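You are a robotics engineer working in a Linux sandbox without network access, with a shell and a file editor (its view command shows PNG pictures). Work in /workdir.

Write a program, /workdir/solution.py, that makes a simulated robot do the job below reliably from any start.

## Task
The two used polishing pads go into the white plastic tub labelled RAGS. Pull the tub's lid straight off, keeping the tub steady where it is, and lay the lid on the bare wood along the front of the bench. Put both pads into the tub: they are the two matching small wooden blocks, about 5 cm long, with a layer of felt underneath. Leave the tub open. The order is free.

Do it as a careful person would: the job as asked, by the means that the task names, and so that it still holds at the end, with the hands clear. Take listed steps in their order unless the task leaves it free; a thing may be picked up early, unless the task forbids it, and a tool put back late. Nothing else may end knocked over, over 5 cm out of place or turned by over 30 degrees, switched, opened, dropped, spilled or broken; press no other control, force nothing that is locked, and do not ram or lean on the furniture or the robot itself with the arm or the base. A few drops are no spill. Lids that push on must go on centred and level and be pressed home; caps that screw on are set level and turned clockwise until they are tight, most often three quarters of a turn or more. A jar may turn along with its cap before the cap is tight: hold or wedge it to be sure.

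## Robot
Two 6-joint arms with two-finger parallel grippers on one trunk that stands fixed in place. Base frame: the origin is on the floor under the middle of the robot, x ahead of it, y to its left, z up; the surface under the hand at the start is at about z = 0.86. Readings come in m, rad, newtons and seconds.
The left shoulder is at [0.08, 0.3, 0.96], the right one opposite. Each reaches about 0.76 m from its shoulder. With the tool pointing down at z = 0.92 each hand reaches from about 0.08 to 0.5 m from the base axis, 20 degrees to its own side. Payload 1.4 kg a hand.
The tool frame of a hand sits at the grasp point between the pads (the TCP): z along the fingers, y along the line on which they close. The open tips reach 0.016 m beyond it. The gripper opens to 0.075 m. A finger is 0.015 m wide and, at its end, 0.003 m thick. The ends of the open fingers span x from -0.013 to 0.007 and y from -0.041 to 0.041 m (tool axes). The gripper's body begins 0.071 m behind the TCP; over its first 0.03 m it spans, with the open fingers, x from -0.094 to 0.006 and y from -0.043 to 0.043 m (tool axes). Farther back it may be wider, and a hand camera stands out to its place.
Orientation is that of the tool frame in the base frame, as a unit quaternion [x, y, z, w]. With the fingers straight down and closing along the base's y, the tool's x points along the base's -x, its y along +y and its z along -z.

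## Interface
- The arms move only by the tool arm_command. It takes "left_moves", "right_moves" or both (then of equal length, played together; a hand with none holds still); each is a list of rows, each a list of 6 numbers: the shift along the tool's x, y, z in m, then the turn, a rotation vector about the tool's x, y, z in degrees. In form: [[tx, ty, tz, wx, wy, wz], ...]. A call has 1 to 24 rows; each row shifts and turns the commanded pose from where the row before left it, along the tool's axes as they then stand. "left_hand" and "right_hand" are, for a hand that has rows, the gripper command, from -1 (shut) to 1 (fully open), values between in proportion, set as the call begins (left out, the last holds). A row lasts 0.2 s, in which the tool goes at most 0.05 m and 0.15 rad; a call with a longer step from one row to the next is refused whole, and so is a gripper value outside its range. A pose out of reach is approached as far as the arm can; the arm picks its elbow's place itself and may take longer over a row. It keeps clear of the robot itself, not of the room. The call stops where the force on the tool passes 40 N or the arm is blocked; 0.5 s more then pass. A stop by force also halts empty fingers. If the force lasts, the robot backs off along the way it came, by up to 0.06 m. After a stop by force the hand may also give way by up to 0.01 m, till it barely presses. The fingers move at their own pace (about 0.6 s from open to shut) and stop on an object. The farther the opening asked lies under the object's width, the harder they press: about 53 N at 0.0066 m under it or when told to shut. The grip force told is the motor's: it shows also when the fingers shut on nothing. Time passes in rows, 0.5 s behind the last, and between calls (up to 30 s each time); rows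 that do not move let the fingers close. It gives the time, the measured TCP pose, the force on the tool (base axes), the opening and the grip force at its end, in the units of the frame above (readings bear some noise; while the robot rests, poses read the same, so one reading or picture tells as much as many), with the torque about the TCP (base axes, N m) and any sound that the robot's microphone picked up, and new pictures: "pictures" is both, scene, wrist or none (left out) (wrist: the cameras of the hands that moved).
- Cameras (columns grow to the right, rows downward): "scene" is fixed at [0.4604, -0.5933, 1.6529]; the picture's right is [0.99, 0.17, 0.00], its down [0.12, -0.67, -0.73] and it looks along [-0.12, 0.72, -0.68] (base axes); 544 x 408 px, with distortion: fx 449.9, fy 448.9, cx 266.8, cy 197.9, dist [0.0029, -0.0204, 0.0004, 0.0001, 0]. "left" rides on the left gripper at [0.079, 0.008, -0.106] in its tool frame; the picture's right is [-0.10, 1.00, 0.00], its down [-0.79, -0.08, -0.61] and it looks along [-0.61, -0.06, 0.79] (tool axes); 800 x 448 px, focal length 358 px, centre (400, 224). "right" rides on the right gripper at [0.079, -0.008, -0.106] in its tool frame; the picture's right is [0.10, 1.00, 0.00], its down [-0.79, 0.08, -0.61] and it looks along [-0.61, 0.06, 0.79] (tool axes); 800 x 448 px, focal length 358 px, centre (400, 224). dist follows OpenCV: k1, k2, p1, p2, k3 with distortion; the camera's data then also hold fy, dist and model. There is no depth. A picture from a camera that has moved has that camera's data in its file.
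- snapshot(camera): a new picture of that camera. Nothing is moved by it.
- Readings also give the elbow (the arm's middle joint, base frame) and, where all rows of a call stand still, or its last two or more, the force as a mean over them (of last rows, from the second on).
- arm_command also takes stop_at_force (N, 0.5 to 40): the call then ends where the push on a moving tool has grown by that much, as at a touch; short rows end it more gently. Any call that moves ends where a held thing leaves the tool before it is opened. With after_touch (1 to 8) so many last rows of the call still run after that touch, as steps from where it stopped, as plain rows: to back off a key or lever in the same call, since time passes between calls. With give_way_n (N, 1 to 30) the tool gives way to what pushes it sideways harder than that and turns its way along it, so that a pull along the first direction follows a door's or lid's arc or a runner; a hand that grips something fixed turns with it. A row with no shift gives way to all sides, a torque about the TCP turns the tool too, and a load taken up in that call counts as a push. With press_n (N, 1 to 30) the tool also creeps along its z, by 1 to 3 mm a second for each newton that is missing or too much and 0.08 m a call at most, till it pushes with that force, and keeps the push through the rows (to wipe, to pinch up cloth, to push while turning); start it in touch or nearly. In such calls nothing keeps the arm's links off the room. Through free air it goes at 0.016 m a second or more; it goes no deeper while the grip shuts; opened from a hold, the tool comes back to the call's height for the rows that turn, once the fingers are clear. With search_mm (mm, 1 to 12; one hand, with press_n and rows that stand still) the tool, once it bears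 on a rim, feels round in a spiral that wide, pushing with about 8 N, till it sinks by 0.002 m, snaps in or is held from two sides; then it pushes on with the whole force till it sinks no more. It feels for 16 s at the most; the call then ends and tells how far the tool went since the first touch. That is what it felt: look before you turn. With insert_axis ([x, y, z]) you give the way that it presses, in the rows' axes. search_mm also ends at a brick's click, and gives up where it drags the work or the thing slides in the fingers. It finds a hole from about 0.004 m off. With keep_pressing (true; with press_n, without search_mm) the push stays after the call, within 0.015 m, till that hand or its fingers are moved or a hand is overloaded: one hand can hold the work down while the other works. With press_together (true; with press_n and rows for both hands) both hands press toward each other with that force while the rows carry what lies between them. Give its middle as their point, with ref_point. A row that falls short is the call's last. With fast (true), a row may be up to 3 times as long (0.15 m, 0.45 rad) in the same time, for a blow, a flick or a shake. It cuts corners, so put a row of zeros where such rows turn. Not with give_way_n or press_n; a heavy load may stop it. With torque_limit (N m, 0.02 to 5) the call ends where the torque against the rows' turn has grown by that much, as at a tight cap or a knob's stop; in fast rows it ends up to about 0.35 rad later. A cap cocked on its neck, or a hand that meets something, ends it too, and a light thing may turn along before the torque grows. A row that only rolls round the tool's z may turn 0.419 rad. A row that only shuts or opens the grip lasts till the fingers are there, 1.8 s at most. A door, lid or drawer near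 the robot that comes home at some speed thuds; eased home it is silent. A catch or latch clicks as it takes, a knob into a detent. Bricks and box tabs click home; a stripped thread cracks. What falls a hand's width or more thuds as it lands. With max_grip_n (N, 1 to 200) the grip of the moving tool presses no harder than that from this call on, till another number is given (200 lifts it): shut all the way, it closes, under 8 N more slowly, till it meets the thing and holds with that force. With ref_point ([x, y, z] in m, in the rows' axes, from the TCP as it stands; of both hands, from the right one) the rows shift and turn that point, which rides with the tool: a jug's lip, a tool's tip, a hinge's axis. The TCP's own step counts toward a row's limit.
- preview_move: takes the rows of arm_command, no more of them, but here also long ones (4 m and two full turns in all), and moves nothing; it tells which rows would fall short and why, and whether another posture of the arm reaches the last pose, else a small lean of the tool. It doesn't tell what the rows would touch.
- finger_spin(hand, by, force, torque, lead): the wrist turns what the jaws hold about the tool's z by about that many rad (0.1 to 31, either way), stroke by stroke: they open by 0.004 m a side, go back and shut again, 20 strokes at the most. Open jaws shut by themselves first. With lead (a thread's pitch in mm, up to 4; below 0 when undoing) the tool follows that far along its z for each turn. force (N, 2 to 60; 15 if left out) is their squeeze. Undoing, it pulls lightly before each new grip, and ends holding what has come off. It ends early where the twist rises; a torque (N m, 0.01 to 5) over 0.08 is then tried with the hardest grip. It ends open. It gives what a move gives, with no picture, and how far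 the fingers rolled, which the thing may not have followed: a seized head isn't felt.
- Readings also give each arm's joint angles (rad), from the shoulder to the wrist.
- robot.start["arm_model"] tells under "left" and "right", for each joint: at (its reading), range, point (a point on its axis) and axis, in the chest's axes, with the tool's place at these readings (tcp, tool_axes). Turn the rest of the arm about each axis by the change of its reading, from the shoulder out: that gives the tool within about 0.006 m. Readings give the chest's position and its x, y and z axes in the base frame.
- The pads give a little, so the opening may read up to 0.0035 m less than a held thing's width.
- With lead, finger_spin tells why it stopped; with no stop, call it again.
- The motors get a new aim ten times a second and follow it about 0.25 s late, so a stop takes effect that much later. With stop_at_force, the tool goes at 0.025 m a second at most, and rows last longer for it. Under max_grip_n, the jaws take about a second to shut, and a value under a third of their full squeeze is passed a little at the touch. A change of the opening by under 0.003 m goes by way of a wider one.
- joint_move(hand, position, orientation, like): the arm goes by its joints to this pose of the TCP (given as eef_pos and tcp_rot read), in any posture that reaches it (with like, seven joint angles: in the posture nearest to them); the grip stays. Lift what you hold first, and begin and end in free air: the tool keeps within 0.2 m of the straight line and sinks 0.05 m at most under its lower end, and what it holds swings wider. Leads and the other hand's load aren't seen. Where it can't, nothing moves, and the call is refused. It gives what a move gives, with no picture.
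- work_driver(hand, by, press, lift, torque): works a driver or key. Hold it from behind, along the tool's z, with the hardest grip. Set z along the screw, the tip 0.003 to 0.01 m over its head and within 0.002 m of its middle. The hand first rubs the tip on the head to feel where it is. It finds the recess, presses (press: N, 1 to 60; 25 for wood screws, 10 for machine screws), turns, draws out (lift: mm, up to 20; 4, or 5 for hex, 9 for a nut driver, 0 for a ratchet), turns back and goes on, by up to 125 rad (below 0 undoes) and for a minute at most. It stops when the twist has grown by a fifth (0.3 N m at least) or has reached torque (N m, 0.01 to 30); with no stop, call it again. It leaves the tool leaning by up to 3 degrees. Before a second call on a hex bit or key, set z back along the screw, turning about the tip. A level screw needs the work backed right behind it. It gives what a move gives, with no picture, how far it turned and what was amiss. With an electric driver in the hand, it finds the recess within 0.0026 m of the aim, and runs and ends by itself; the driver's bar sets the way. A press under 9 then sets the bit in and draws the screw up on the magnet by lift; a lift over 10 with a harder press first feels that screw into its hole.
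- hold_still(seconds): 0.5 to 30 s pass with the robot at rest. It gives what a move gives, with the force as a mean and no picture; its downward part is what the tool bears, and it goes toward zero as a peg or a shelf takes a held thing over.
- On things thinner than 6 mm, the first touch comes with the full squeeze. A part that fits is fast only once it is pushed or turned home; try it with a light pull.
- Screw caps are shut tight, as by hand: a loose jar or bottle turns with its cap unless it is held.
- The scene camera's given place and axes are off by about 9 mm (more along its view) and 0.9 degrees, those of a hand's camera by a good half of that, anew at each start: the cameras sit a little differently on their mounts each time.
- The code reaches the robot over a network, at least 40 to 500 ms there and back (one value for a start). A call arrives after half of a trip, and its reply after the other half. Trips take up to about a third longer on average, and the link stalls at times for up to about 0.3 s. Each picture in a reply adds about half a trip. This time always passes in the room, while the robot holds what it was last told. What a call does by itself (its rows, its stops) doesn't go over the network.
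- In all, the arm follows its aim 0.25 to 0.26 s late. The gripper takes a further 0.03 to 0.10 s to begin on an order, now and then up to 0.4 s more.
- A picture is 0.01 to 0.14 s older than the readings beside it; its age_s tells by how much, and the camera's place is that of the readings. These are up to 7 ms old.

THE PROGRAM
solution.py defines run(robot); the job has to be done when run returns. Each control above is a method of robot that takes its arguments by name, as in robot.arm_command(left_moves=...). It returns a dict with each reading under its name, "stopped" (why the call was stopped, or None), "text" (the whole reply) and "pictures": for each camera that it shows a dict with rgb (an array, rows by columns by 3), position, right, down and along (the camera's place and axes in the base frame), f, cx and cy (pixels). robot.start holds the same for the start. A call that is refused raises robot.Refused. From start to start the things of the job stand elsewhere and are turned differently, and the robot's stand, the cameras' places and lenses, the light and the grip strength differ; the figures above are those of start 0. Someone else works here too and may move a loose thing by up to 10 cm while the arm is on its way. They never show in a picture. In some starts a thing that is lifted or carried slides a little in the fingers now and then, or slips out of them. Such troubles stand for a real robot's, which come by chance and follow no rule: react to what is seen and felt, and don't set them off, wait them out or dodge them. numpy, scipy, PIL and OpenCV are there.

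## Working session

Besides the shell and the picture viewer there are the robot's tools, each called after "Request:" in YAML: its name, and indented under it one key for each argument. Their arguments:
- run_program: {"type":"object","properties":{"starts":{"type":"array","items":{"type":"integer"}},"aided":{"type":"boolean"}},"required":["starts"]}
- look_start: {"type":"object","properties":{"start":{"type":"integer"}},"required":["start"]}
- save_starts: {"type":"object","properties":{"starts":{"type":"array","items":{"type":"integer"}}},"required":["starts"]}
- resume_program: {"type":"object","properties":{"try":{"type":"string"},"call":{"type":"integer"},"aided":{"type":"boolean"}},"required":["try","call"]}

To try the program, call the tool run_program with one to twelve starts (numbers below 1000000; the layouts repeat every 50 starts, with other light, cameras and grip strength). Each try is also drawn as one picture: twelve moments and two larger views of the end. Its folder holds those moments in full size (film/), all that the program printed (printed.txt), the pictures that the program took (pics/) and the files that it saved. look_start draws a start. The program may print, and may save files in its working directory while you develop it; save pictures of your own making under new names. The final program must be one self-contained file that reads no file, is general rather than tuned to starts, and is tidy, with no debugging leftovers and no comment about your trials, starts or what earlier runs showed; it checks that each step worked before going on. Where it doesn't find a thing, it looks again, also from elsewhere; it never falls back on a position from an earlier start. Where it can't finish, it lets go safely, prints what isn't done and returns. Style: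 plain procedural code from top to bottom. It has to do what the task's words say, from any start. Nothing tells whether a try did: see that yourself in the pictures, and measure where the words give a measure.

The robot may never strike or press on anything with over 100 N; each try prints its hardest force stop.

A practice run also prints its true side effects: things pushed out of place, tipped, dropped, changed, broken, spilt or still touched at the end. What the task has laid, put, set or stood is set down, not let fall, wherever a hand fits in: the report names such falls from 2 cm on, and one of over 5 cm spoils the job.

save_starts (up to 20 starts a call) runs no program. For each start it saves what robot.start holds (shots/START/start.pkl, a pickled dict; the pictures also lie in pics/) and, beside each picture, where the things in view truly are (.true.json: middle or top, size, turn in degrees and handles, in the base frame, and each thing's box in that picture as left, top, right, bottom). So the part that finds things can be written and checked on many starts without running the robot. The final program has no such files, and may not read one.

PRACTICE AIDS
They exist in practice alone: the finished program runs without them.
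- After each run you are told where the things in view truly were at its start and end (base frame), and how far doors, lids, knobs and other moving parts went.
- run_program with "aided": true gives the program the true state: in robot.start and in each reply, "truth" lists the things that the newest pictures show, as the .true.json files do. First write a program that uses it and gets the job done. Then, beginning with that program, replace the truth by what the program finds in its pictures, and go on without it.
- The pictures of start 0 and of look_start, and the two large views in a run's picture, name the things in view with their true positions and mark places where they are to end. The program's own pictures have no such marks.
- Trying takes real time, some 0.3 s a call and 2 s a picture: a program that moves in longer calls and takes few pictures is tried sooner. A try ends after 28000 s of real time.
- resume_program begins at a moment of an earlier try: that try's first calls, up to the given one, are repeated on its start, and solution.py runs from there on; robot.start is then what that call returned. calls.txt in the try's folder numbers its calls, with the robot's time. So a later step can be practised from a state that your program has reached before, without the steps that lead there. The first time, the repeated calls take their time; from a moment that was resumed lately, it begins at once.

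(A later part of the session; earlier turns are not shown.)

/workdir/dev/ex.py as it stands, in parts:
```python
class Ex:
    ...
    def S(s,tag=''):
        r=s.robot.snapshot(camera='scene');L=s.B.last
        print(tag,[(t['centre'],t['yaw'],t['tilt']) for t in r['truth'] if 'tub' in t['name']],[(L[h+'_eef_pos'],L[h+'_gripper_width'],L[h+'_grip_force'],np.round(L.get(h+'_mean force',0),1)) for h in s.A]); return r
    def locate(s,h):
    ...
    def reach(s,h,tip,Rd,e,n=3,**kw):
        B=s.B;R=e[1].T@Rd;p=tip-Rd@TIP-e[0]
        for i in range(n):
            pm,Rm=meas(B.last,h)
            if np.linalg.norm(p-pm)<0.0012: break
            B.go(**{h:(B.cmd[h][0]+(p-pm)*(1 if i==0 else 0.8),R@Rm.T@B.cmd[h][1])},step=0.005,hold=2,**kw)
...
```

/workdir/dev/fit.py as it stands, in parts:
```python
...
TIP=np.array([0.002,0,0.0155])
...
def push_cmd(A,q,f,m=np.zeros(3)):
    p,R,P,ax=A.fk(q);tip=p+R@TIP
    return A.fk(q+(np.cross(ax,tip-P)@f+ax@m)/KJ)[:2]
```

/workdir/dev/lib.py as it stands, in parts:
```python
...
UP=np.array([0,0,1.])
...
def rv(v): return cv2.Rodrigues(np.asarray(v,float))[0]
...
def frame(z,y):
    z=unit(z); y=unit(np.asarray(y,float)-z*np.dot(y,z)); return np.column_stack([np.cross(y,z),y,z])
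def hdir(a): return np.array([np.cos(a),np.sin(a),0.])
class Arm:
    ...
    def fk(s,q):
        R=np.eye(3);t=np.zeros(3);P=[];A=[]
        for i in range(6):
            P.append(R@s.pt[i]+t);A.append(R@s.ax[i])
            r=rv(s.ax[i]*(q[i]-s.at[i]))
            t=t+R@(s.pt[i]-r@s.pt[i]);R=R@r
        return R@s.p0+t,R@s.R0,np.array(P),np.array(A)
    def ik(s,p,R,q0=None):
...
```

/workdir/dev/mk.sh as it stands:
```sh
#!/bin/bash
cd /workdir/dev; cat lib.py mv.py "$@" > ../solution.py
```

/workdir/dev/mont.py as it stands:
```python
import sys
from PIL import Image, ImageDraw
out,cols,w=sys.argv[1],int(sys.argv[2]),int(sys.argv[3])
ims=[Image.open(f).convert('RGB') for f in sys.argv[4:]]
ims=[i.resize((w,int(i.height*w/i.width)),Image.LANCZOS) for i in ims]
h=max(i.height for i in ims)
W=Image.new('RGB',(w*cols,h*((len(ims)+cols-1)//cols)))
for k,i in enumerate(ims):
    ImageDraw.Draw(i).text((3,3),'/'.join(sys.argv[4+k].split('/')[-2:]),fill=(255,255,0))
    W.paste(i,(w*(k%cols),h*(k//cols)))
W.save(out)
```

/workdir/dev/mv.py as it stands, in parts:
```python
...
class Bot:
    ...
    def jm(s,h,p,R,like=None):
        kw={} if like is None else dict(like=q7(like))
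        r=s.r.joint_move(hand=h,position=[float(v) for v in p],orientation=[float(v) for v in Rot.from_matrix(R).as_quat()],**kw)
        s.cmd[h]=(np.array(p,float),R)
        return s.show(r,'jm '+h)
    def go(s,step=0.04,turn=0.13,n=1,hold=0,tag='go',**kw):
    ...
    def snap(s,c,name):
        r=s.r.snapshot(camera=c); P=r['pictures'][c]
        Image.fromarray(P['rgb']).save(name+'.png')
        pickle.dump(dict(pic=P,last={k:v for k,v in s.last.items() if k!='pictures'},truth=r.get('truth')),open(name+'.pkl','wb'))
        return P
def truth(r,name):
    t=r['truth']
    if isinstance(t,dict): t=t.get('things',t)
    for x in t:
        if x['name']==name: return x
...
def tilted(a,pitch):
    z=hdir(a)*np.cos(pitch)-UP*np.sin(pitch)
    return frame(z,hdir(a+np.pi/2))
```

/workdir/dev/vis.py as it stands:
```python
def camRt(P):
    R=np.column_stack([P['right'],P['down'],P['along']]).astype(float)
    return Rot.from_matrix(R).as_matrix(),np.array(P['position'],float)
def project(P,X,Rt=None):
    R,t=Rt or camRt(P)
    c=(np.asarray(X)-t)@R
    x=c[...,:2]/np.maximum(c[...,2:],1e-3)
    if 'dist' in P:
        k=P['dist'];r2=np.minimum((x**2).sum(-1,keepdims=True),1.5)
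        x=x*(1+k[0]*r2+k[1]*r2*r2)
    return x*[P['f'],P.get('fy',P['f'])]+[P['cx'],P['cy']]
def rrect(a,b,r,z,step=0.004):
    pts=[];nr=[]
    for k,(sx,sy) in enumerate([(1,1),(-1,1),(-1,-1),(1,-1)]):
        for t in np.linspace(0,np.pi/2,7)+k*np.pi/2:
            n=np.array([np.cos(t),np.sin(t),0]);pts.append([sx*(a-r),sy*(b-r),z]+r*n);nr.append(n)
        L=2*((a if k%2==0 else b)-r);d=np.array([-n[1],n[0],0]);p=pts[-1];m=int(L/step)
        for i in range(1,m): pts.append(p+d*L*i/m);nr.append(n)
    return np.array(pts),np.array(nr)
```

Request:
run_program:
  starts: [0]
  aided: true

```text
start 0: the program ran to its end; ended at 30 s after 23 calls; force stops 0; side effects: rag tub is still touched; rag tub/cap is still touched; picture: runs/014_start0/film.png
truly, at the start (base frame, m): white tub middle [0.524, 0.17, 0.935], turned -88.0 degrees; felt oil pad middle [0.523, -0.16, 0.874], turned 135.0 degrees; felt wax pad middle [0.426, -0.061, 0.874], turned 110.0 degrees; white tub lid middle [0.524, 0.17, 1.014], turned -88.0 degrees; oil dish middle [0.695, 0.23, 0.874], turned -90.0 degrees; sanding block middle [0.715, 0.32, 0.878], turned -2.0 degrees; guitar bridge middle [0.695, -0.165, 0.869], turned -10.0 degrees; green buffing compound bar middle [0.753, -0.218, 0.871], turned -84.0 degrees; bone nut blank middle [0.735, 0.145, 0.866], turned -82.0 degrees; steel screw dish middle [0.695, -0.065, 0.872], turned -90.0 degrees; practice fingerboard middle [0.745, 0.515, 0.875], turned -90.0 degrees; D tuning key middle [0.799, 0.215, 0.905], turned to -0.0 degrees (shut 0.0, open 360.0); A tuning key middle [0.799, 0.18, 0.914], turned to -0.0 degrees (shut 0.0, open 360.0); fret hammer middle [0.775, 0.425, 0.87], turned 0.0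 degrees; low E tuning key middle [0.799, 0.145, 0.922], turned to -0.0 degrees (shut 0.0, open 360.0); old toothbrush middle [0.765, -0.07, 0.871], turned -88.0 degrees
truly, at the end (base frame, m): white tub middle [0.528, 0.17, 0.936], turned -88.0 degrees; felt oil pad middle [0.523, -0.16, 0.874], turned 135.0 degrees; felt wax pad middle [0.426, -0.061, 0.874], turned 110.0 degrees; white tub lid middle [0.529, 0.17, 1.014], turned -88.0 degrees; oil dish middle [0.695, 0.23, 0.874], turned -90.0 degrees; bone nut blank middle [0.735, 0.145, 0.866], turned -82.0 degrees; sanding block middle [0.715, 0.32, 0.878], turned -2.0 degrees; low E tuning key middle [0.799, 0.145, 0.922], turned to -0.0 degrees (shut 0.0, open 360.0); A tuning key middle [0.799, 0.18, 0.914], turned to -0.0 degrees (shut 0.0, open 360.0); steel screw dish middle [0.695, -0.065, 0.872], turned -90.0 degrees; D tuning key middle [0.799, 0.215, 0.905], turned to -0.0 degrees (shut 0.0, open 360.0); old toothbrush middle [0.765, -0.07, 0.871], turned -88.0 degrees; cork neck rest middle [0.849, 0.025, 0.905], turned -90.0 degrees; guitar bridge middle [0.695, -0.165, 0.869], turned -10.0 degrees; high E tuning key middle [0.899, 0.145, 0.922], turned to 0.0 degrees (shut 0.0, open 360.0); fret hammer middle [0.775, 0.425, 0.87], turned 0.0 degrees
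truly, parts that move: D tuning key turns from 0 (shut) to 360 (open) degrees: -0 at the start, -0 to -0 on the way, -0 at the end; A tuning key turns from 0 (shut) to 360 (open) degrees: -0 at the start, -0 to -0 on the way, -0 at the end; low E tuning key turns from 0 (shut) to 360 (open) degrees: -0 at the start, -0 to -0 on the way, -0 at the end; high E tuning key turns from 0 (shut) to 360 (open) degrees: 0 at the start, 0 to 0 on the way, 0 at the end
[(array([-0.0416,  0.0565,  2.4571, -0.6915,  0.901 ,  1.5686]), np.float64(8.625747767661408e-05), np.float64(0.49093372571588234)), (array([ 0.7608,  0.5607,  1.7841, -0.4802,  1.5247,  1.8325]), np.float64(1.1342819120565773e-06), np.float64(0.2269598292594608))]
  locate left 0.56 138 [-1.4  0.5  5.7] [0.6 0.3 1.6]
  locate right 0.54 127 [-11.6  -1.   16. ] [ 2.1 -0.4 -1. ]
  locate left 0.53 133 [-0.9 -0.   5.2] [0.6 0.4 1.4]
  locate right 0.57 125 [-13.9  -0.1  12.7] [ 2.2 -1.6 -0.6]
 [([0.525, 0.17, 0.935], -88.0, 0), ([0.525, 0.17, 1.014], -88.0, 0)] [([0.4656, 0.1794, 1.0103], 0.0262, 0.3, array([-4.6,  0.9,  0.5])), ([0.4619, 0.141, 0.9896], 0.0, 35.2, array([-2.6, -2.4, -0.1]))]
 [([0.527, 0.169, 0.936], -88.0, 1), ([0.529, 0.169, 1.014], -88.0, 1)] [([0.4671, 0.1787, 1.0151], 0.0058, 52.5, array([-2.9,  0.2,  0.3])), ([0.462, 0.1411, 0.9897], 0.0, 35.8, array([-3. , -2.1,  0.2]))]
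 [([0.528, 0.17, 0.936], -88.0, 1), ([0.529, 0.17, 1.014], -88.0, 1)] [([0.4675, 0.1788, 1.0153], 0.0058, 53.1, array([-2.4,  0.2,  0.4])), ([0.4785, 0.158, 0.9812], 0.0, 36.0, array([-5.5, -4.5,  0.8]))]
```

```bash
cd /workdir; d=runs/014_start0; tail -4 $d/calls.txt; python3 dev/mont.py m.png 2 700 $d/o3.png $d/o4.png $d/pa.png $d/pb.png
```

```text
20 29.1 s arm_command
21 29.3 s snapshot
22 29.5 s snapshot
23 29.9 s snapshot
```

View /workdir/m.png

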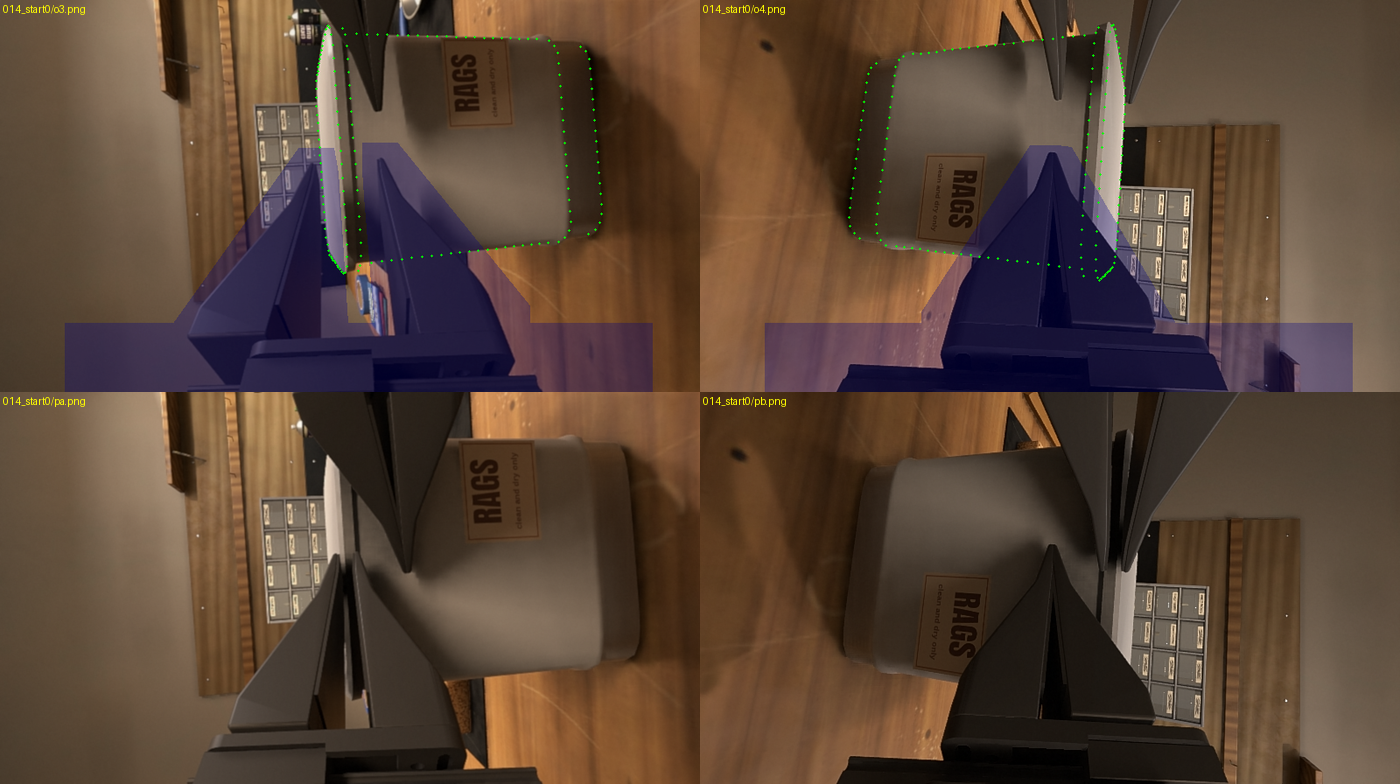

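```bash
cd /workdir/dev; cat > e12.py <<'E'
def run(robot):
    X=Ex(robot,0,[0.524,0.17,0],-88);B=X.B;A=X.A
    B.cmd=pickle.load(open('/workdir/runs/014_start0/cmd.pkl','rb'))
    al=np.radians(2);n=hdir(al)
    q={h:X.q(h) for h in A}
    def load(P,F,FB=None,**kw):
        FB=F if FB is None else FB
        r=B.go(left=push_cmd(A['left'],q['left'],-n*P+UP*F),right=push_cmd(A['right'],q['right'],n*P-UP*FB),n=2,hold=2,step=0.008,**kw)
        print([l for l in r['text'].split('\n') if 'sound' in l],end='')
        return r,X.S(f'P={P} F={F}')
    for P,F in [(6,1),(10,4),(13,6),(15,8),(17,9.5),(19,11),(21,12.5),(23,14),(25,16)]:
        r,t=load(P,F)
        if r['stopped'] or truth(t,'white tub lid')['centre'][2]-truth(t,'white tub')['centre'][2]>0.09: break
    B.snap('left','pa');B.snap('right','pb')
E
./mk.sh vis.py fit.py ex.py e12.py
```

```text
(no output)
```

Request:
resume_program:
  try: "014_start0"
  call: 20
  aided: true

```text
start 0: the program ran to its end; ended at 35 s after 6 calls; force stops 0; side effects: none; picture: runs/015_start0/film.png
truly, at the start (base frame, m): white tub middle [0.524, 0.17, 0.935], turned -88.0 degrees; felt oil pad middle [0.523, -0.16, 0.874], turned 135.0 degrees; felt wax pad middle [0.426, -0.061, 0.874], turned 110.0 degrees; white tub lid middle [0.524, 0.17, 1.014], turned -88.0 degrees; oil dish middle [0.695, 0.23, 0.874], turned -90.0 degrees; sanding block middle [0.715, 0.32, 0.878], turned -2.0 degrees; guitar bridge middle [0.695, -0.165, 0.869], turned -10.0 degrees; green buffing compound bar middle [0.753, -0.218, 0.871], turned -84.0 degrees; bone nut blank middle [0.735, 0.145, 0.866], turned -82.0 degrees; steel screw dish middle [0.695, -0.065, 0.872], turned -90.0 degrees; practice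 fingerboard middle [0.745, 0.515, 0.875], turned -90.0 degrees; D tuning key middle [0.799, 0.215, 0.905], turned to -0.0 degrees (shut 0.0, open 360.0); A tuning key middle [0.799, 0.18, 0.914], turned to -0.0 degrees (shut 0.0, open 360.0); fret hammer middle [0.775, 0.425, 0.87], turned 0.0 degrees; low E tuning key middle [0.799, 0.145, 0.922], turned to -0.0 degrees (shut 0.0, open 360.0); old toothbrush middle [0.765, -0.07, 0.871], turned -88.0 degrees
truly, at the end (base frame, m): white tub middle [0.581, 0.186, 0.935], turned -95.0 degrees; felt oil pad middle [0.523, -0.16, 0.874], turned 135.0 degrees; felt wax pad middle [0.426, -0.061, 0.874], turned 110.0 degrees; white tub lid middle [0.581, 0.186, 1.014], turned -95.0 degrees; oil dish middle [0.695, 0.23, 0.874], turned -90.0 degrees; bone nut blank middle [0.735, 0.145, 0.866], turned -82.0 degrees; steel screw dish middle [0.695, -0.065, 0.872], turned -90.0 degrees; low E tuning key middle [0.799, 0.145, 0.922], turned to -0.0 degrees (shut 0.0, open 360.0); sanding block middle [0.715, 0.32, 0.878], turned -2.0 degrees; A tuning key middle [0.799, 0.18, 0.914], turned to -0.0 degrees (shut 0.0, open 360.0); D tuning key middle [0.799, 0.215, 0.905], turned to -0.0 degrees (shut 0.0, open 360.0); old toothbrush middle [0.765, -0.07, 0.871], turned -88.0 degrees; guitar bridge middle [0.695, -0.165, 0.869], turned -10.0 degrees; cork neck rest middle [0.849, 0.025, 0.905], turned -90.0 degrees; high E tuning key middle [0.899, 0.145, 0.922], turned to 0.0 degrees (shut 0.0, open 360.0); B tuning key middle [0.899, 0.18, 0.914], turned to 0.0 degrees (shut 0.0, open 360.0)
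truly, parts that move: D tuning key turns from 0 (shut) to 360 (open) degrees: -0 at the start, -0 to -0 on the way, -0 at the end; A tuning key turns from 0 (shut) to 360 (open) degrees: -0 at the start, -0 to -0 on the way, -0 at the end; low E tuning key turns from 0 (shut) to 360 (open) degrees: -0 at the start, -0 to -0 on the way, -0 at the end; high E tuning key turns from 0 (shut) to 360 (open) degrees: 0 at the start, 0 to 0 on the way, 0 at the end; B tuning key turns from 0 (shut) to 360 (open) degrees: 0 at the start, 0 to 0 on the way, 0 at the end
[]P=6 F=1 [([0.528, 0.17, 0.936], -88.0, 1), ([0.529, 0.169, 1.014], -88.0, 1)] [([0.4662, 0.1776, 1.0152], 0.0058, 53.4, array([ 6.5,  0.2, -0.1])), ([0.481, 0.1563, 0.9797], 0.0, 36.0, array([-6.4, -0.4, -0.1]))]
stopped in row 7 (left hand): the held thing left the tool; the commanded pose is now the measured one
[]P=10 F=4 [([0.581, 0.186, 0.935], -95.0, 0), ([0.581, 0.186, 1.014], -95.0, 0)] [([0.4467, 0.1612, 1.0256], 0.0, 36.2, np.int64(0)), ([0.5148, 0.1204, 0.9537], 0.0, 35.1, np.int64(0))]
```

```bash
cd /workdir/dev; cat > e13.py <<'E'
def run(robot):
    X=Ex(robot,0,[0.524,0.17,0],-88);B=X.B;A=X.A
    al=np.radians(2);n=hdir(al);t=hdir(al+np.pi/2)
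    corner=X.c-n*0.0455-t*0.063
    RA=frame(hdir(al+np.radians(88)),UP)
    RB=rv(t*0.40)@frame(hdir(al-0.05),-UP)
    a=corner+n*0.03+UP*1.0135-t*0.001; b=corner+t*0.02+UP*0.993-n*0.001
    print([A['right'].ik(a-RA@TIP,RA),A['left'].ik(b-RB@TIP,RB)])
    B.go(left=(B.cmd['left'][0]+[-0.06,0,0.1],tilted(0,1.2)),right=(B.cmd['right'][0]+[-0.03,0,0.1],tilted(0,1.2)),left_hand=-1,right_hand=-0.3)
    B.jm('left',b-RB[:,2]*0.09+UP*0.05,RB)
    B.jm('right',a-RA[:,2]*0.10+UP*0.05,RA)
    B.go(right=(a-RA[:,2]*0.06,RA),left=(b-RB[:,2]*0.06,RB),step=0.01,hold=2)
    ea=X.locate('right');eb=X.locate('left')
    X.reach('right',a-RA[:,2]*0.025,RA,ea,n=2);X.reach('left',b-RB[:,2]*0.025,RB,eb,n=2)
    ea=X.locate('right');eb=X.locate('left')
    X.reach('right',a-t*0.008,RA,ea,n=2);X.reach('right',a+t*0.002,RA,ea,n=1);X.S()
    B.go(right=(None,None),right_hand=-1,hold=5);X.S()
    X.reach('left',b-n*0.008,RB,eb,n=2);X.reach('left',b+n*0.002,RB,eb,n=1);X.S()
    B.snap('left','pb');B.snap('right','pa')
    pickle.dump(B.cmd,open('cmd.pkl','wb'))
E
./mk.sh vis.py fit.py ex.py e13.py
```

```text
(no output)
```

Request:
run_program:
  starts: [0]
  aided: true

```text
start 0: the program ran to its end; ended at 31 s after 24 calls; force stops 0; side effects: rag tub is still touched; rag tub/cap is still touched; picture: runs/016_start0/film.png
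truly, at the start (base frame, m): white tub middle [0.524, 0.17, 0.935], turned -88.0 degrees; felt oil pad middle [0.523, -0.16, 0.874], turned 135.0 degrees; felt wax pad middle [0.426, -0.061, 0.874], turned 110.0 degrees; white tub lid middle [0.524, 0.17, 1.014], turned -88.0 degrees; oil dish middle [0.695, 0.23, 0.874], turned -90.0 degrees; sanding block middle [0.715, 0.32, 0.878], turned -2.0 degrees; guitar bridge middle [0.695, -0.165, 0.869], turned -10.0 degrees; green buffing compound bar middle [0.753, -0.218, 0.871], turned -84.0 degrees; bone nut blank middle [0.735, 0.145, 0.866], turned -82.0 degrees; steel screw dish middle [0.695, -0.065, 0.872], turned -90.0 degrees; practice fingerboard middle [0.745, 0.515, 0.875], turned -90.0 degrees; D tuning key middle [0.799, 0.215, 0.905], turned to -0.0 degrees (shut 0.0, open 360.0); A tuning key middle [0.799, 0.18, 0.914], turned to -0.0 degrees (shut 0.0, open 360.0); fret hammer middle [0.775, 0.425, 0.87], turned 0.0 degrees; low E tuning key middle [0.799, 0.145, 0.922], turned to -0.0 degrees (shut 0.0, open 360.0); old toothbrush middle [0.765, -0.07, 0.871], turned -88.0 degrees
truly, at the end (base frame, m): white tub middle [0.528, 0.172, 0.936], turned -89.0 degrees; felt oil pad middle [0.523, -0.16, 0.874], turned 135.0 degrees; felt wax pad middle [0.426, -0.061, 0.874], turned 110.0 degrees; white tub lid middle [0.527, 0.172, 1.014], turned -89.0 degrees; oil dish middle [0.695, 0.23, 0.874], turned -90.0 degrees; bone nut blank middle [0.735, 0.145, 0.866], turned -82.0 degrees; steel screw dish middle [0.695, -0.065, 0.872], turned -90.0 degrees; low E tuning key middle [0.799, 0.145, 0.922], turned to -0.0 degrees (shut 0.0, open 360.0); A tuning key middle [0.799, 0.18, 0.914],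 turned to -0.0 degrees (shut 0.0, open 360.0); old toothbrush middle [0.765, -0.07, 0.871], turned -88.0 degrees; D tuning key middle [0.799, 0.215, 0.905], turned to -0.0 degrees (shut 0.0, open 360.0); sanding block middle [0.715, 0.32, 0.878], turned -2.0 degrees; guitar bridge middle [0.695, -0.165, 0.869], turned -10.0 degrees; cork neck rest middle [0.849, 0.025, 0.905], turned -90.0 degrees; high E tuning key middle [0.899, 0.145, 0.922], turned to 0.0 degrees (shut 0.0, open 360.0); B tuning key middle [0.899, 0.18, 0.914], turned to 0.0 degrees (shut 0.0, open 360.0)
truly, parts that move: D tuning key turns from 0 (shut) to 360 (open) degrees: -0 at the start, -0 to -0 on the way, -0 at the end; A tuning key turns from 0 (shut) to 360 (open) degrees: -0 at the start, -0 to -0 on the way, -0 at the end; low E tuning key turns from 0 (shut) to 360 (open) degrees: -0 at the start, -0 to -0 on the way, -0 at the end; high E tuning key turns from 0 (shut) to 360 (open) degrees: 0 at the start, 0 to 0 on the way, 0 at the end; B tuning key turns from 0 (shut) to 360 (open) degrees: 0 at the start, 0 to 0 on the way, 0 at the end
[(array([ 0.4231,  0.9673,  1.2348, -0.6314,  0.4231,  1.5706]), np.float64(6.077686336255505e-06), np.float64(0.3881889099459358)), (array([ 0.462 , -0.0856,  2.4317, -0.3383,  1.9765,  1.7741]), np.float64(3.3554512006127e-06), np.float64(0.28537560356127334))]
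  locate right 0.64 141 [-13.   -3.6   6.7] [ 0.7 -1.5 -0.4]
  locate left 0.55 144 [-6.5 -1.8  4.7] [ 1.  -1.   0.9]
  locate right 0.62 126 [-13.1  -4.1   6.1] [ 0.8 -1.6 -0.5]
  locate left 0.57 142 [-5.9 -1.4  4.2] [ 1.  -1.   0.8]
 [([0.524, 0.171, 0.935], -88.0, 0), ([0.524, 0.171, 1.014], -88.0, 0)] [([0.4479, 0.1303, 1.0021], 0.0, 40.5, array([-1.7,  0.6, -0.7])), ([0.5267, 0.0944, 1.0088], 0.0262, 0.1, array([-7.5, -4. ,  1. ]))]
 [([0.524, 0.171, 0.936], -88.0, 1), ([0.524, 0.172, 1.014], -88.0, 1)] [([0.4481, 0.1302, 1.002], 0.0, 41.2, array([-1.4,  0.6, -0.6])), ([0.5267, 0.0946, 1.0085], 0.0058, 53.0, array([-4. , -2.4,  0.9]))]
 [([0.528, 0.172, 0.936], -89.0, 1), ([0.527, 0.172, 1.014], -89.0, 1)] [([0.4706, 0.1311, 0.9941], 0.0, 40.7, array([-5.1,  1. ,  0.4])), ([0.5284, 0.0952, 1.0086], 0.0058, 53.5, array([-3.3, -2. ,  0.7]))]
```

```bash
cd /workdir; d=runs/016_start0; tail -4 $d/calls.txt; python3 dev/mont.py m.png 2 700 $d/o3.png $d/o4.png $d/pa.png $d/pb.png
```

```text
21 30.5 s arm_command
22 30.6 s snapshot
23 30.8 s snapshot
24 31.2 s snapshot
```

View /workdir/m.png

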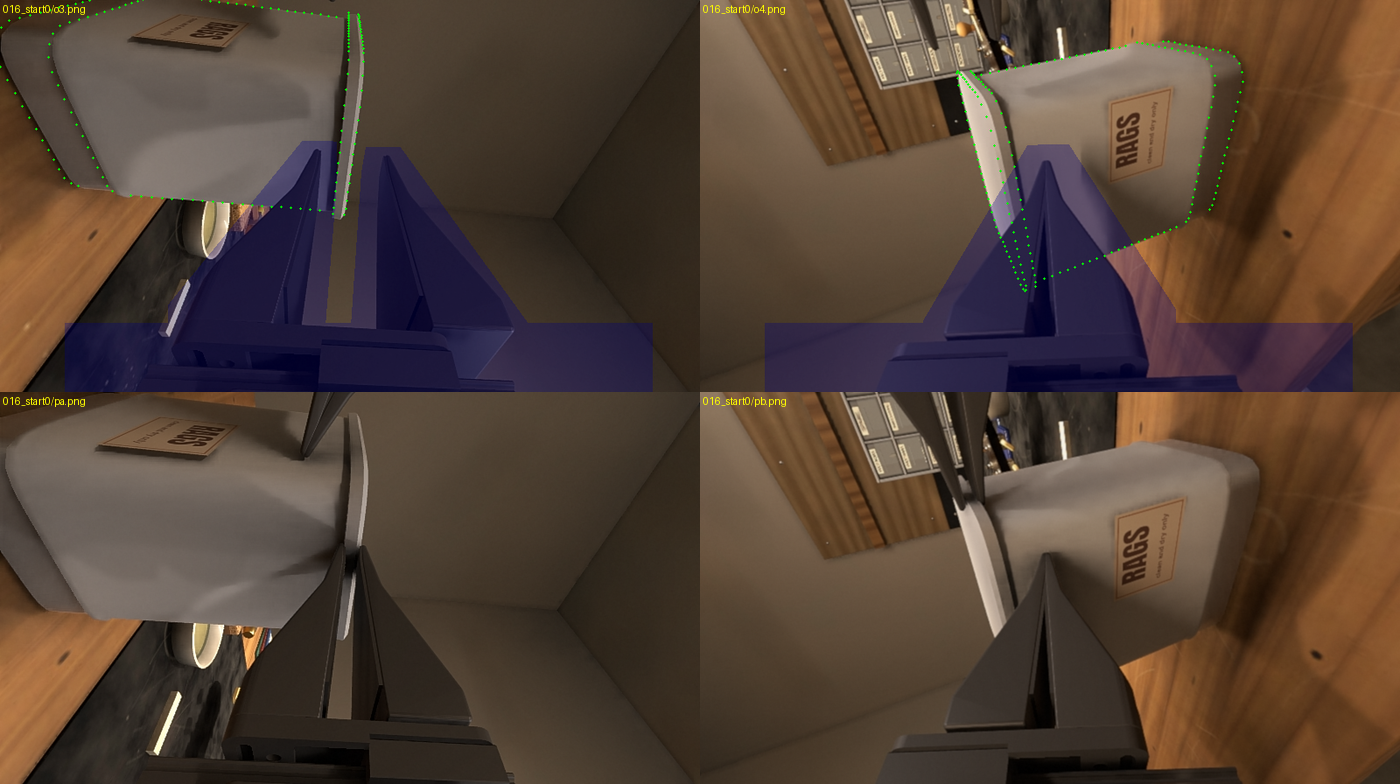

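```bash
cd /workdir/dev; cat > e14.py <<'E'
def run(robot):
    X=Ex(robot,0,[0.524,0.17,0],-88);B=X.B;A=X.A
    B.cmd=pickle.load(open('/workdir/runs/016_start0/cmd.pkl','rb'))
    al=np.radians(2);n=hdir(al-0.1);t=hdir(al+np.pi/2)
    d=-n*0.027+t*0.02-UP*0.018
    q={h:X.q(h) for h in A}
    def load(P,F,FB=None,**kw):
        f=n*P-UP*F
        r=B.go(right=push_cmd(A['right'],q['right'],-f,-np.cross(d,f)*0.8),left=push_cmd(A['left'],q['left'],f),n=2,hold=2,step=0.008,**kw)
        print([l for l in r['text'].split('\n') if 'sound' in l],end='')
        return r,X.S(f'P={P} F={F}')
    for P,F in [(6,1),(10,5),(11,7),(12,8.5),(12.5,10),(13,11.5),(13,13),(14,15)]:
        r,tr=load(P,F)
        if r['stopped'] or truth(tr,'white tub lid')['centre'][2]-truth(tr,'white tub')['centre'][2]>0.09: break
    B.snap('left','pb');B.snap('right','pa')
E
./mk.sh vis.py fit.py ex.py e14.py
```

```text
(no output)
```

Request:
resume_program:
  try: "016_start0"
  call: 21
  aided: true

```text
start 0: the program ran to its end; ended at 41 s after 12 calls; force stops 0; side effects: rag tub/cap is still touched; picture: runs/017_start0/film.png
truly, at the start (base frame, m): white tub middle [0.524, 0.17, 0.935], turned -88.0 degrees; felt oil pad middle [0.523, -0.16, 0.874], turned 135.0 degrees; felt wax pad middle [0.426, -0.061, 0.874], turned 110.0 degrees; white tub lid middle [0.524, 0.17, 1.014], turned -88.0 degrees; oil dish middle [0.695, 0.23, 0.874], turned -90.0 degrees; sanding block middle [0.715, 0.32, 0.878], turned -2.0 degrees; guitar bridge middle [0.695, -0.165, 0.869], turned -10.0 degrees; green buffing compound bar middle [0.753, -0.218, 0.871], turned -84.0 degrees; bone nut blank middle [0.735, 0.145, 0.866], turned -82.0 degrees; steel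 screw dish middle [0.695, -0.065, 0.872], turned -90.0 degrees; practice fingerboard middle [0.745, 0.515, 0.875], turned -90.0 degrees; D tuning key middle [0.799, 0.215, 0.905], turned to -0.0 degrees (shut 0.0, open 360.0); A tuning key middle [0.799, 0.18, 0.914], turned to -0.0 degrees (shut 0.0, open 360.0); fret hammer middle [0.775, 0.425, 0.87], turned 0.0 degrees; low E tuning key middle [0.799, 0.145, 0.922], turned to -0.0 degrees (shut 0.0, open 360.0); old toothbrush middle [0.765, -0.07, 0.871], turned -88.0 degrees
truly, at the end (base frame, m): white tub middle [0.528, 0.178, 0.935], turned -64.0 degrees; felt oil pad middle [0.523, -0.16, 0.874], turned 135.0 degrees; felt wax pad middle [0.426, -0.061, 0.874], turned 110.0 degrees; white tub lid middle [0.442, 0.185, 1.049], turned -79.0 degrees; oil dish middle [0.695, 0.23, 0.874], turned -90.0 degrees; bone nut blank middle [0.735, 0.145, 0.866], turned -82.0 degrees; sanding block middle [0.715, 0.32, 0.878], turned -2.0 degrees; steel screw dish middle [0.695, -0.065, 0.872], turned -90.0 degrees; low E tuning key middle [0.799, 0.145, 0.922], turned to -0.0 degrees (shut 0.0, open 360.0); A tuning key middle [0.799, 0.18, 0.914], turned to -0.0 degrees (shut 0.0, open 360.0); D tuning key middle [0.799, 0.215, 0.905], turned to -0.0 degrees (shut 0.0, open 360.0); old toothbrush middle [0.765, -0.07, 0.871], turned -88.0 degrees; guitar bridge middle [0.695, -0.165, 0.869], turned -10.0 degrees; cork neck rest middle [0.849, 0.025, 0.905], turned -90.0 degrees; high E tuning key middle [0.899, 0.145, 0.922], turned to 0.0 degrees (shut 0.0, open 360.0); B tuning key middle [0.899, 0.18, 0.914], turned to 0.0 degrees (shut 0.0, open 360.0)
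truly, parts that move: D tuning key turns from 0 (shut) to 360 (open) degrees: -0 at the start, -0 to -0 on the way, -0 at the end; A tuning key turns from 0 (shut) to 360 (open) degrees: -0 at the start, -0 to -0 on the way, -0 at the end; low E tuning key turns from 0 (shut) to 360 (open) degrees: -0 at the start, -0 to -0 on the way, -0 at the end; high E tuning key turns from 0 (shut) to 360 (open) degrees: 0 at the start, 0 to 0 on the way, 0 at the end; B tuning key turns from 0 (shut) to 360 (open) degrees: 0 at the start, 0 to 0 on the way, 0 at the end
[]P=6 F=1 [([0.528, 0.172, 0.936], -89.0, 1), ([0.528, 0.173, 1.015], -89.0, 1)] [([0.4713, 0.132, 0.9942], 0.0, 41.2, array([-4.9,  0.6, -0.4])), ([0.5263, 0.0958, 1.0098], 0.0058, 52.9, array([ 5.5, -0.5, -0.8]))]
[]P=10 F=5 [([0.529, 0.171, 0.937], -89.0, 2), ([0.527, 0.173, 1.016], -89.0, 2)] [([0.4714, 0.1325, 0.9935], 0.0, 40.7, array([-9.9,  0.4,  4.5])), ([0.5246, 0.0962, 1.0129], 0.0058, 52.8, array([ 7.8, -0.7, -5. ]))]
[]P=11 F=7 [([0.53, 0.171, 0.938], -90.0, 3), ([0.527, 0.173, 1.017], -90.0, 3)] [([0.4707, 0.1334, 0.9903], 0.0, 41.0, array([-9.1,  0.7,  7. ])), ([0.5235, 0.0972, 1.0155], 0.0058, 53.0, array([13.3,  1. , -6.6]))]
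[]P=12 F=8.5 [([0.526, 0.17, 0.94], -89.0, 5), ([0.52, 0.174, 1.019], -89.0, 5)] [([0.4667, 0.1351, 0.9775], 0.0, 41.0, array([-9.2, -0.6,  7. ])), ([0.5181, 0.0977, 1.019], 0.0058, 52.5, array([12. ,  0. , -7.2]))]
[]P=12.5 F=10 [([0.528, 0.178, 0.935], -64.0, 0), ([0.443, 0.185, 1.049], -79.0, 9)] [([0.4604, 0.1522, 0.9438], 0.0, 41.0, array([-2.7,  0.2,  2.1])), ([0.4614, 0.1072, 1.0535], 0.0058, 53.2, array([ 1.4, -0.5, -2.6]))]
```

```bash
cd /workdir; d=runs/017_start0; cat $d/calls.txt | tail -12; ls $d/pics | tail -4; python3 dev/mont.py m.png 2 800 $d/pa.png $d/pb.png $(ls $d/pics/*scene.png | tail -2)
```

```text
22 32.7 s arm_command
23 32.8 s snapshot
24 35.0 s arm_command
25 35.1 s snapshot
26 36.8 s arm_command
27 37.0 s snapshot
28 38.5 s arm_command
29 38.7 s snapshot
30 40.2 s arm_command
31 40.3 s snapshot
32 40.6 s snapshot
33 41.0 s snapshot
038_left.json
038_left.png
039_right.json
039_right.png
```

View /workdir/m.png

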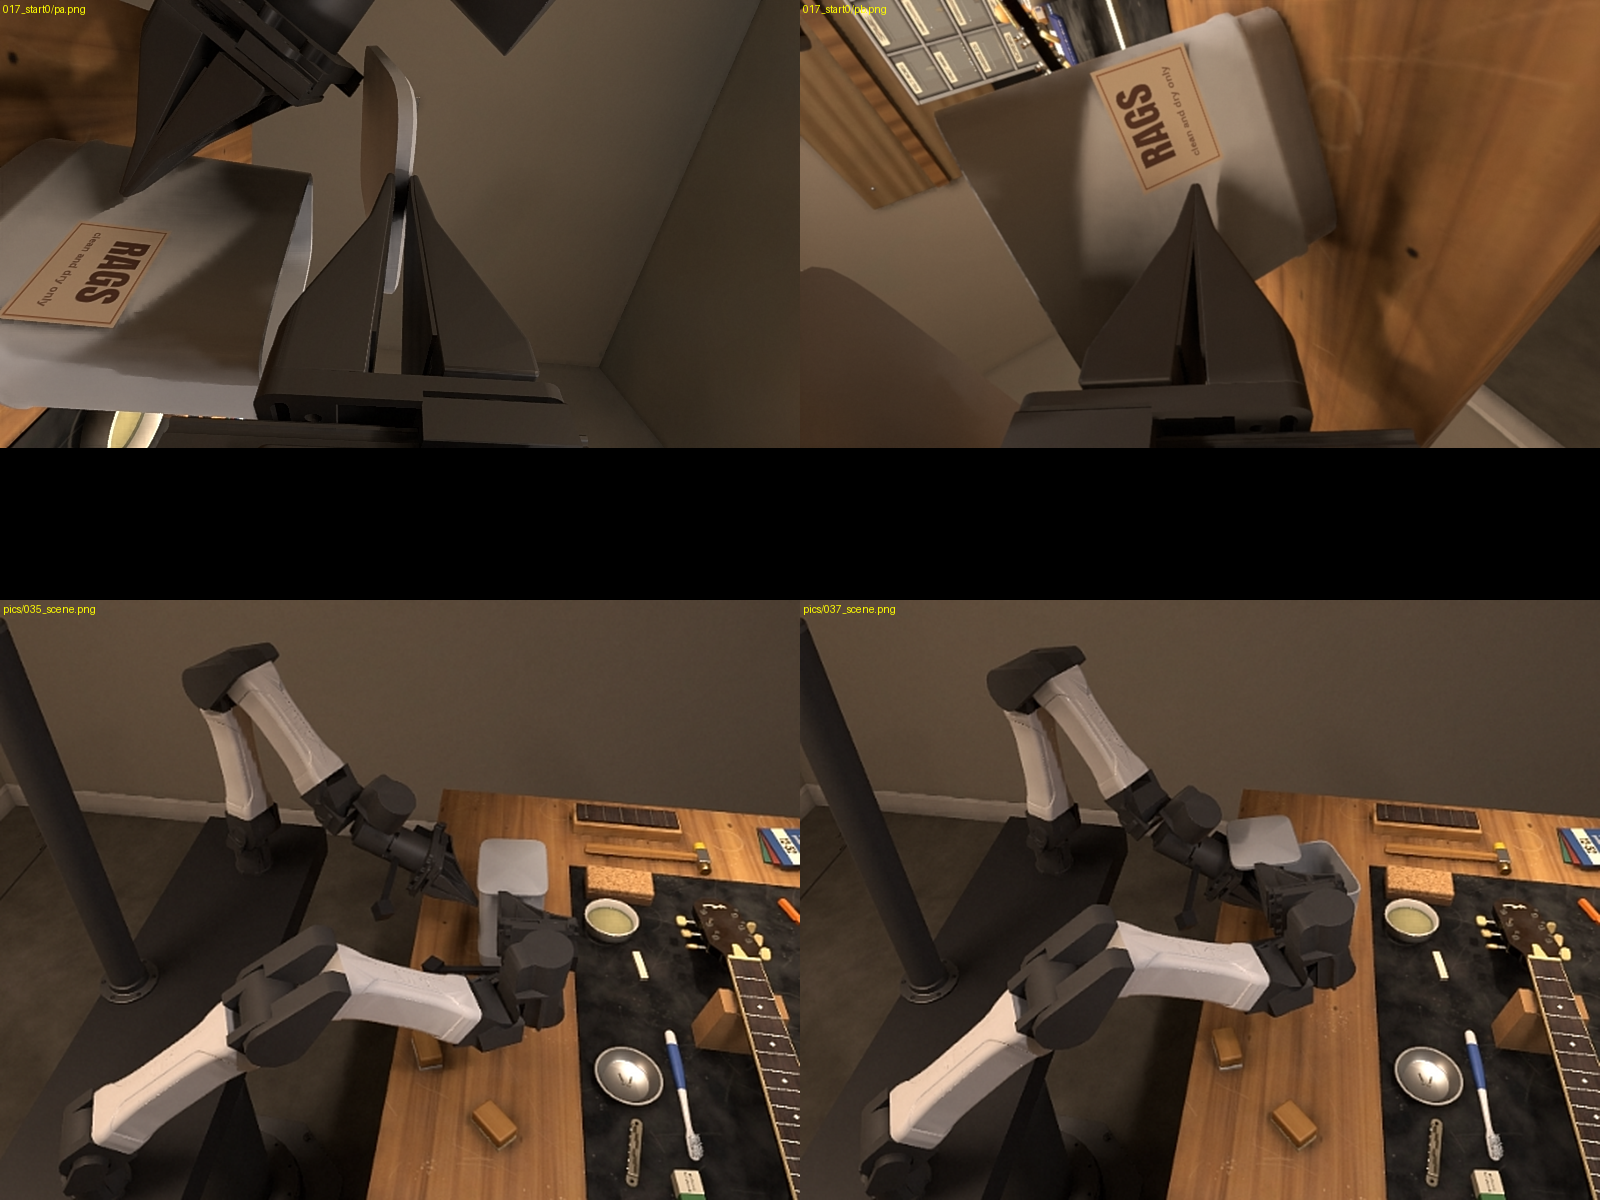

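```bash
cd /workdir/dev; cat > t9.py <<'E'
exec(open('lib.py').read());exec(open('mv.py').read());exec(open('vis.py').read());exec(open('fit.py').read())
from multiprocessing import Pool
st=pickle.load(open('/workdir/shots/0/start.pkl','rb'))
A={h:Arm(st,h) for h in ('left','right')}
LIM=np.array([12,12,12,1.9,2.3,2.])
def test(h,tip,R,f):
    az=np.arctan2(tip[1]-(0.3 if h=='left' else -0.3),tip[0]-0.06)
    q,e,m=A[h].ik(tip-R@TIP,R,[-az,0.5,1.8,-0.3,1.57,0])
    if e>1e-3 or m<0.05: return None
    p,R,P,ax=A[h].fk(q);tau=np.cross(ax,tip-P)@f
    return 1/np.abs(tau/LIM).max(),q
def one(a):
    x,y,yaw=a;c=np.array([x,y,0.99]);out=[]
    for k in range(4):
        al=np.radians((yaw+90*k+180)%360-180)
        if abs(al)>2.2: continue
        u=hdir(al);half=(0.064,0.047)[k%2]
        for h,g in (('right','left'),('left','right')):
            if (h=='right')!=(al>0): continue
            sp=[]
            for ob in (0,-15,15,-30,30):
                for s in (1,-1):
                    r=test(h,c-u*half,frame(hdir(al+np.radians(ob))+UP*0.06,UP*s),u)
                    if r: sp.append((abs(ob),ob,s,r[0]))
            if not sp: continue
            best=(0,)
            for ob in range(-75,76,15):
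              for pit in (0,20,40,55):
                R0=tilted(al+np.pi+np.radians(ob),np.radians(pit))
                if -R0[:,2]@u<0.25: continue
                for roll in (0,90,-90):
                    r=test(g,c+u*half,R0@rv([0,0,np.radians(roll)]),-u)
                    if r and r[0]>best[0]: best=(round(r[0],1),ob,pit,roll)
            out.append((best[0],h[0],round(np.degrees(al)),min(sp)[1],best[1:]))
    return a,max(out) if out else None
jobs=[(x,y,yaw) for x,y in [(0.46,0.0),(0.46,0.2),(0.53,-0.06),(0.53,0.1),(0.53,0.27),(0.61,0.06),(0.6,0.2)] for yaw in range(0,90,15)]
with Pool(8) as p:
    for a,r in p.map(one,jobs): print(a,r)
E
nproc; time python3 t9.py
```

```text
2
(0.46, 0.0, 0) (np.float64(30.0), 'r', 90, 0, (30, 20, -90))
(0.46, 0.0, 15) (np.float64(38.9), 'r', 105, -15, (-15, 0, 0))
(0.46, 0.0, 30) (np.float64(61.1), 'r', 120, -30, (15, 0, -90))
(0.46, 0.0, 45) (np.float64(24.3), 'l', -45, 0, (-45, 20, 90))
(0.46, 0.0, 60) (np.float64(61.1), 'l', -120, 30, (15, 0, -90))
(0.46, 0.0, 75) (np.float64(38.9), 'l', -105, 30, (-30, 0, 90))
(0.46, 0.2, 0) (np.float64(30.0), 'r', 90, 0, (30, 20, -90))
(0.46, 0.2, 15) (np.float64(33.3), 'r', 105, 0, (0, 20, -90))
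(0.46, 0.2, 30) (np.float64(40.5), 'r', 120, -15, (30, 0, -90))
(0.46, 0.2, 45) (np.float64(16.1), 'r', 45, 0, (60, 20, -90))
(0.46, 0.2, 60) (np.float64(20.2), 'r', 60, 0, (60, 20, -90))
(0.46, 0.2, 75) (np.float64(25.9), 'r', 75, 0, (45, 20, -90))
(0.53, -0.06, 0) (np.float64(25.5), 'r', 90, -15, (30, 20, -90))
(0.53, -0.06, 15) (np.float64(33.3), 'r', 105, -30, (-15, 0, 0))
(0.53, -0.06, 30) (np.float64(22.8), 'l', -60, 0, (-45, 0, 90))
(0.53, -0.06, 45) (np.float64(20.4), 'r', 45, 0, (45, 0, -90))
(0.53, -0.06, 60) (np.float64(41.8), 'l', -120, 30, (15, 0, -90))
(0.53, -0.06, 75) (np.float64(30.6), 'l', -105, 15, (15, 20, 90))
(0.53, 0.1, 0) (np.float64(25.5), 'r', 90, 0, (30, 20, -90))
(0.53, 0.1, 15) (np.float64(29.8), 'r', 105, -15, (30, 20, -90))
(0.53, 0.1, 30) (np.float64(39.1), 'r', 120, -30, (30, 0, -90))
(0.53, 0.1, 45) (np.float64(20.5), 'r', 45, 0, (60, 20, -90))
(0.53, 0.1, 60) (np.float64(23.7), 'r', 60, 0, (45, 0, -90))
(0.53, 0.1, 75) (np.float64(34.2), 'l', -105, 30, (15, 0, -90))
(0.53, 0.27, 0) (np.float64(25.5), 'r', 90, 0, (30, 20, -90))
(0.53, 0.27, 15) (np.float64(26.9), 'r', 105, 0, (15, 20, -90))
(0.53, 0.27, 30) (np.float64(30.6), 'r', 120, -15, (30, 20, -90))
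(0.53, 0.27, 45) (np.float64(16.3), 'l', -45, 0, (-60, 0, 90))
(0.53, 0.27, 60) (np.float64(17.9), 'r', 60, 0, (60, 20, -90))
(0.53, 0.27, 75) (np.float64(22.2), 'r', 75, 0, (45, 20, -90))
(0.61, 0.06, 0) (np.float64(21.8), 'r', 90, 0, (45, 0, -90))
(0.61, 0.06, 15) (np.float64(25.6), 'r', 105, -15, (0, 0, 0))
(0.61, 0.06, 30) (np.float64(33.7), 'r', 120, -30, (-15, 0, 0))
(0.61, 0.06, 45) (np.float64(17.9), 'l', -45, 0, (-45, 0, 0))
(0.61, 0.06, 60) (np.float64(20.1), 'r', 60, 0, (45, 0, -90))
(0.61, 0.06, 75) (np.float64(27.4), 'l', -105, 30, (-30, 0, 90))
(0.6, 0.2, 0) (np.float64(22.2), 'r', 90, 0, (45, 0, -90))
(0.6, 0.2, 15) (np.float64(24.2), 'r', 105, -15, (30, 20, -90))
(0.6, 0.2, 30) (np.float64(28.7), 'r', 120, -30, (30, 20, -90))
(0.6, 0.2, 45) (np.float64(14.6), 'l', -45, 0, (-60, 0, 0))
(0.6, 0.2, 60) (np.float64(20.4), 'r', 60, 0, (60, 20, -90))
(0.6, 0.2, 75) (np.float64(21.9), 'r', 75, 0, (45, 20, -90))
real	1m7.388s
user	2m12.625s
sys	0m0.096s
```

```bash
cd /workdir/dev; cat > e15.py <<'E'
def run(robot):
    X=Ex(robot,0,[0.524,0.17,0],-88);B=X.B;A=X.A
    al=np.radians(92);u=hdir(al);t=np.cross(UP,u)
    RA=rv(-t*0.1)@frame(u,UP)
    RB=rv(t*0.1)@frame(hdir(np.radians(-60)),-UP)
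    a=X.c-u*0.064+UP*0.997; b=X.c+u*0.066+UP*0.997
    print([A['right'].ik(a-RA@TIP,RA),A['left'].ik(b-RB@TIP,RB)],RA[:,2],RB[:,2])
    B.go(left=(B.cmd['left'][0]+[-0.06,0,0.1],tilted(0,1.2)),right=(B.cmd['right'][0]+[-0.03,0,0.1],tilted(0,1.2)),left_hand=-0.8,right_hand=-0.8)
    B.jm('left',b-RB[:,2]*0.09+UP*0.05,RB)
    B.jm('right',a-RA[:,2]*0.10+UP*0.05,RA)
    B.go(right=(a-RA[:,2]*0.06,RA),left=(b-RB[:,2]*0.06,RB),step=0.01,hold=2)
    ea=X.locate('right');eb=X.locate('left')
    X.reach('right',a-u*0.025,RA,ea,n=2);X.reach('left',b+u*0.025,RB,eb,n=2)
    ea=X.locate('right');eb=X.locate('left')
    X.reach('right',a-u*0.01,RA,ea,n=2);X.reach('left',b+u*0.01,RB,eb,n=2)
    X.reach('right',a,RA,ea,n=1);X.reach('left',b,RB,eb,n=1);X.S()
    B.snap('left','pb');B.snap('right','pa')
    pickle.dump(B.cmd,open('cmd.pkl','wb'))
E
./mk.sh vis.py fit.py ex.py e15.py
```

```text
(no output)
```

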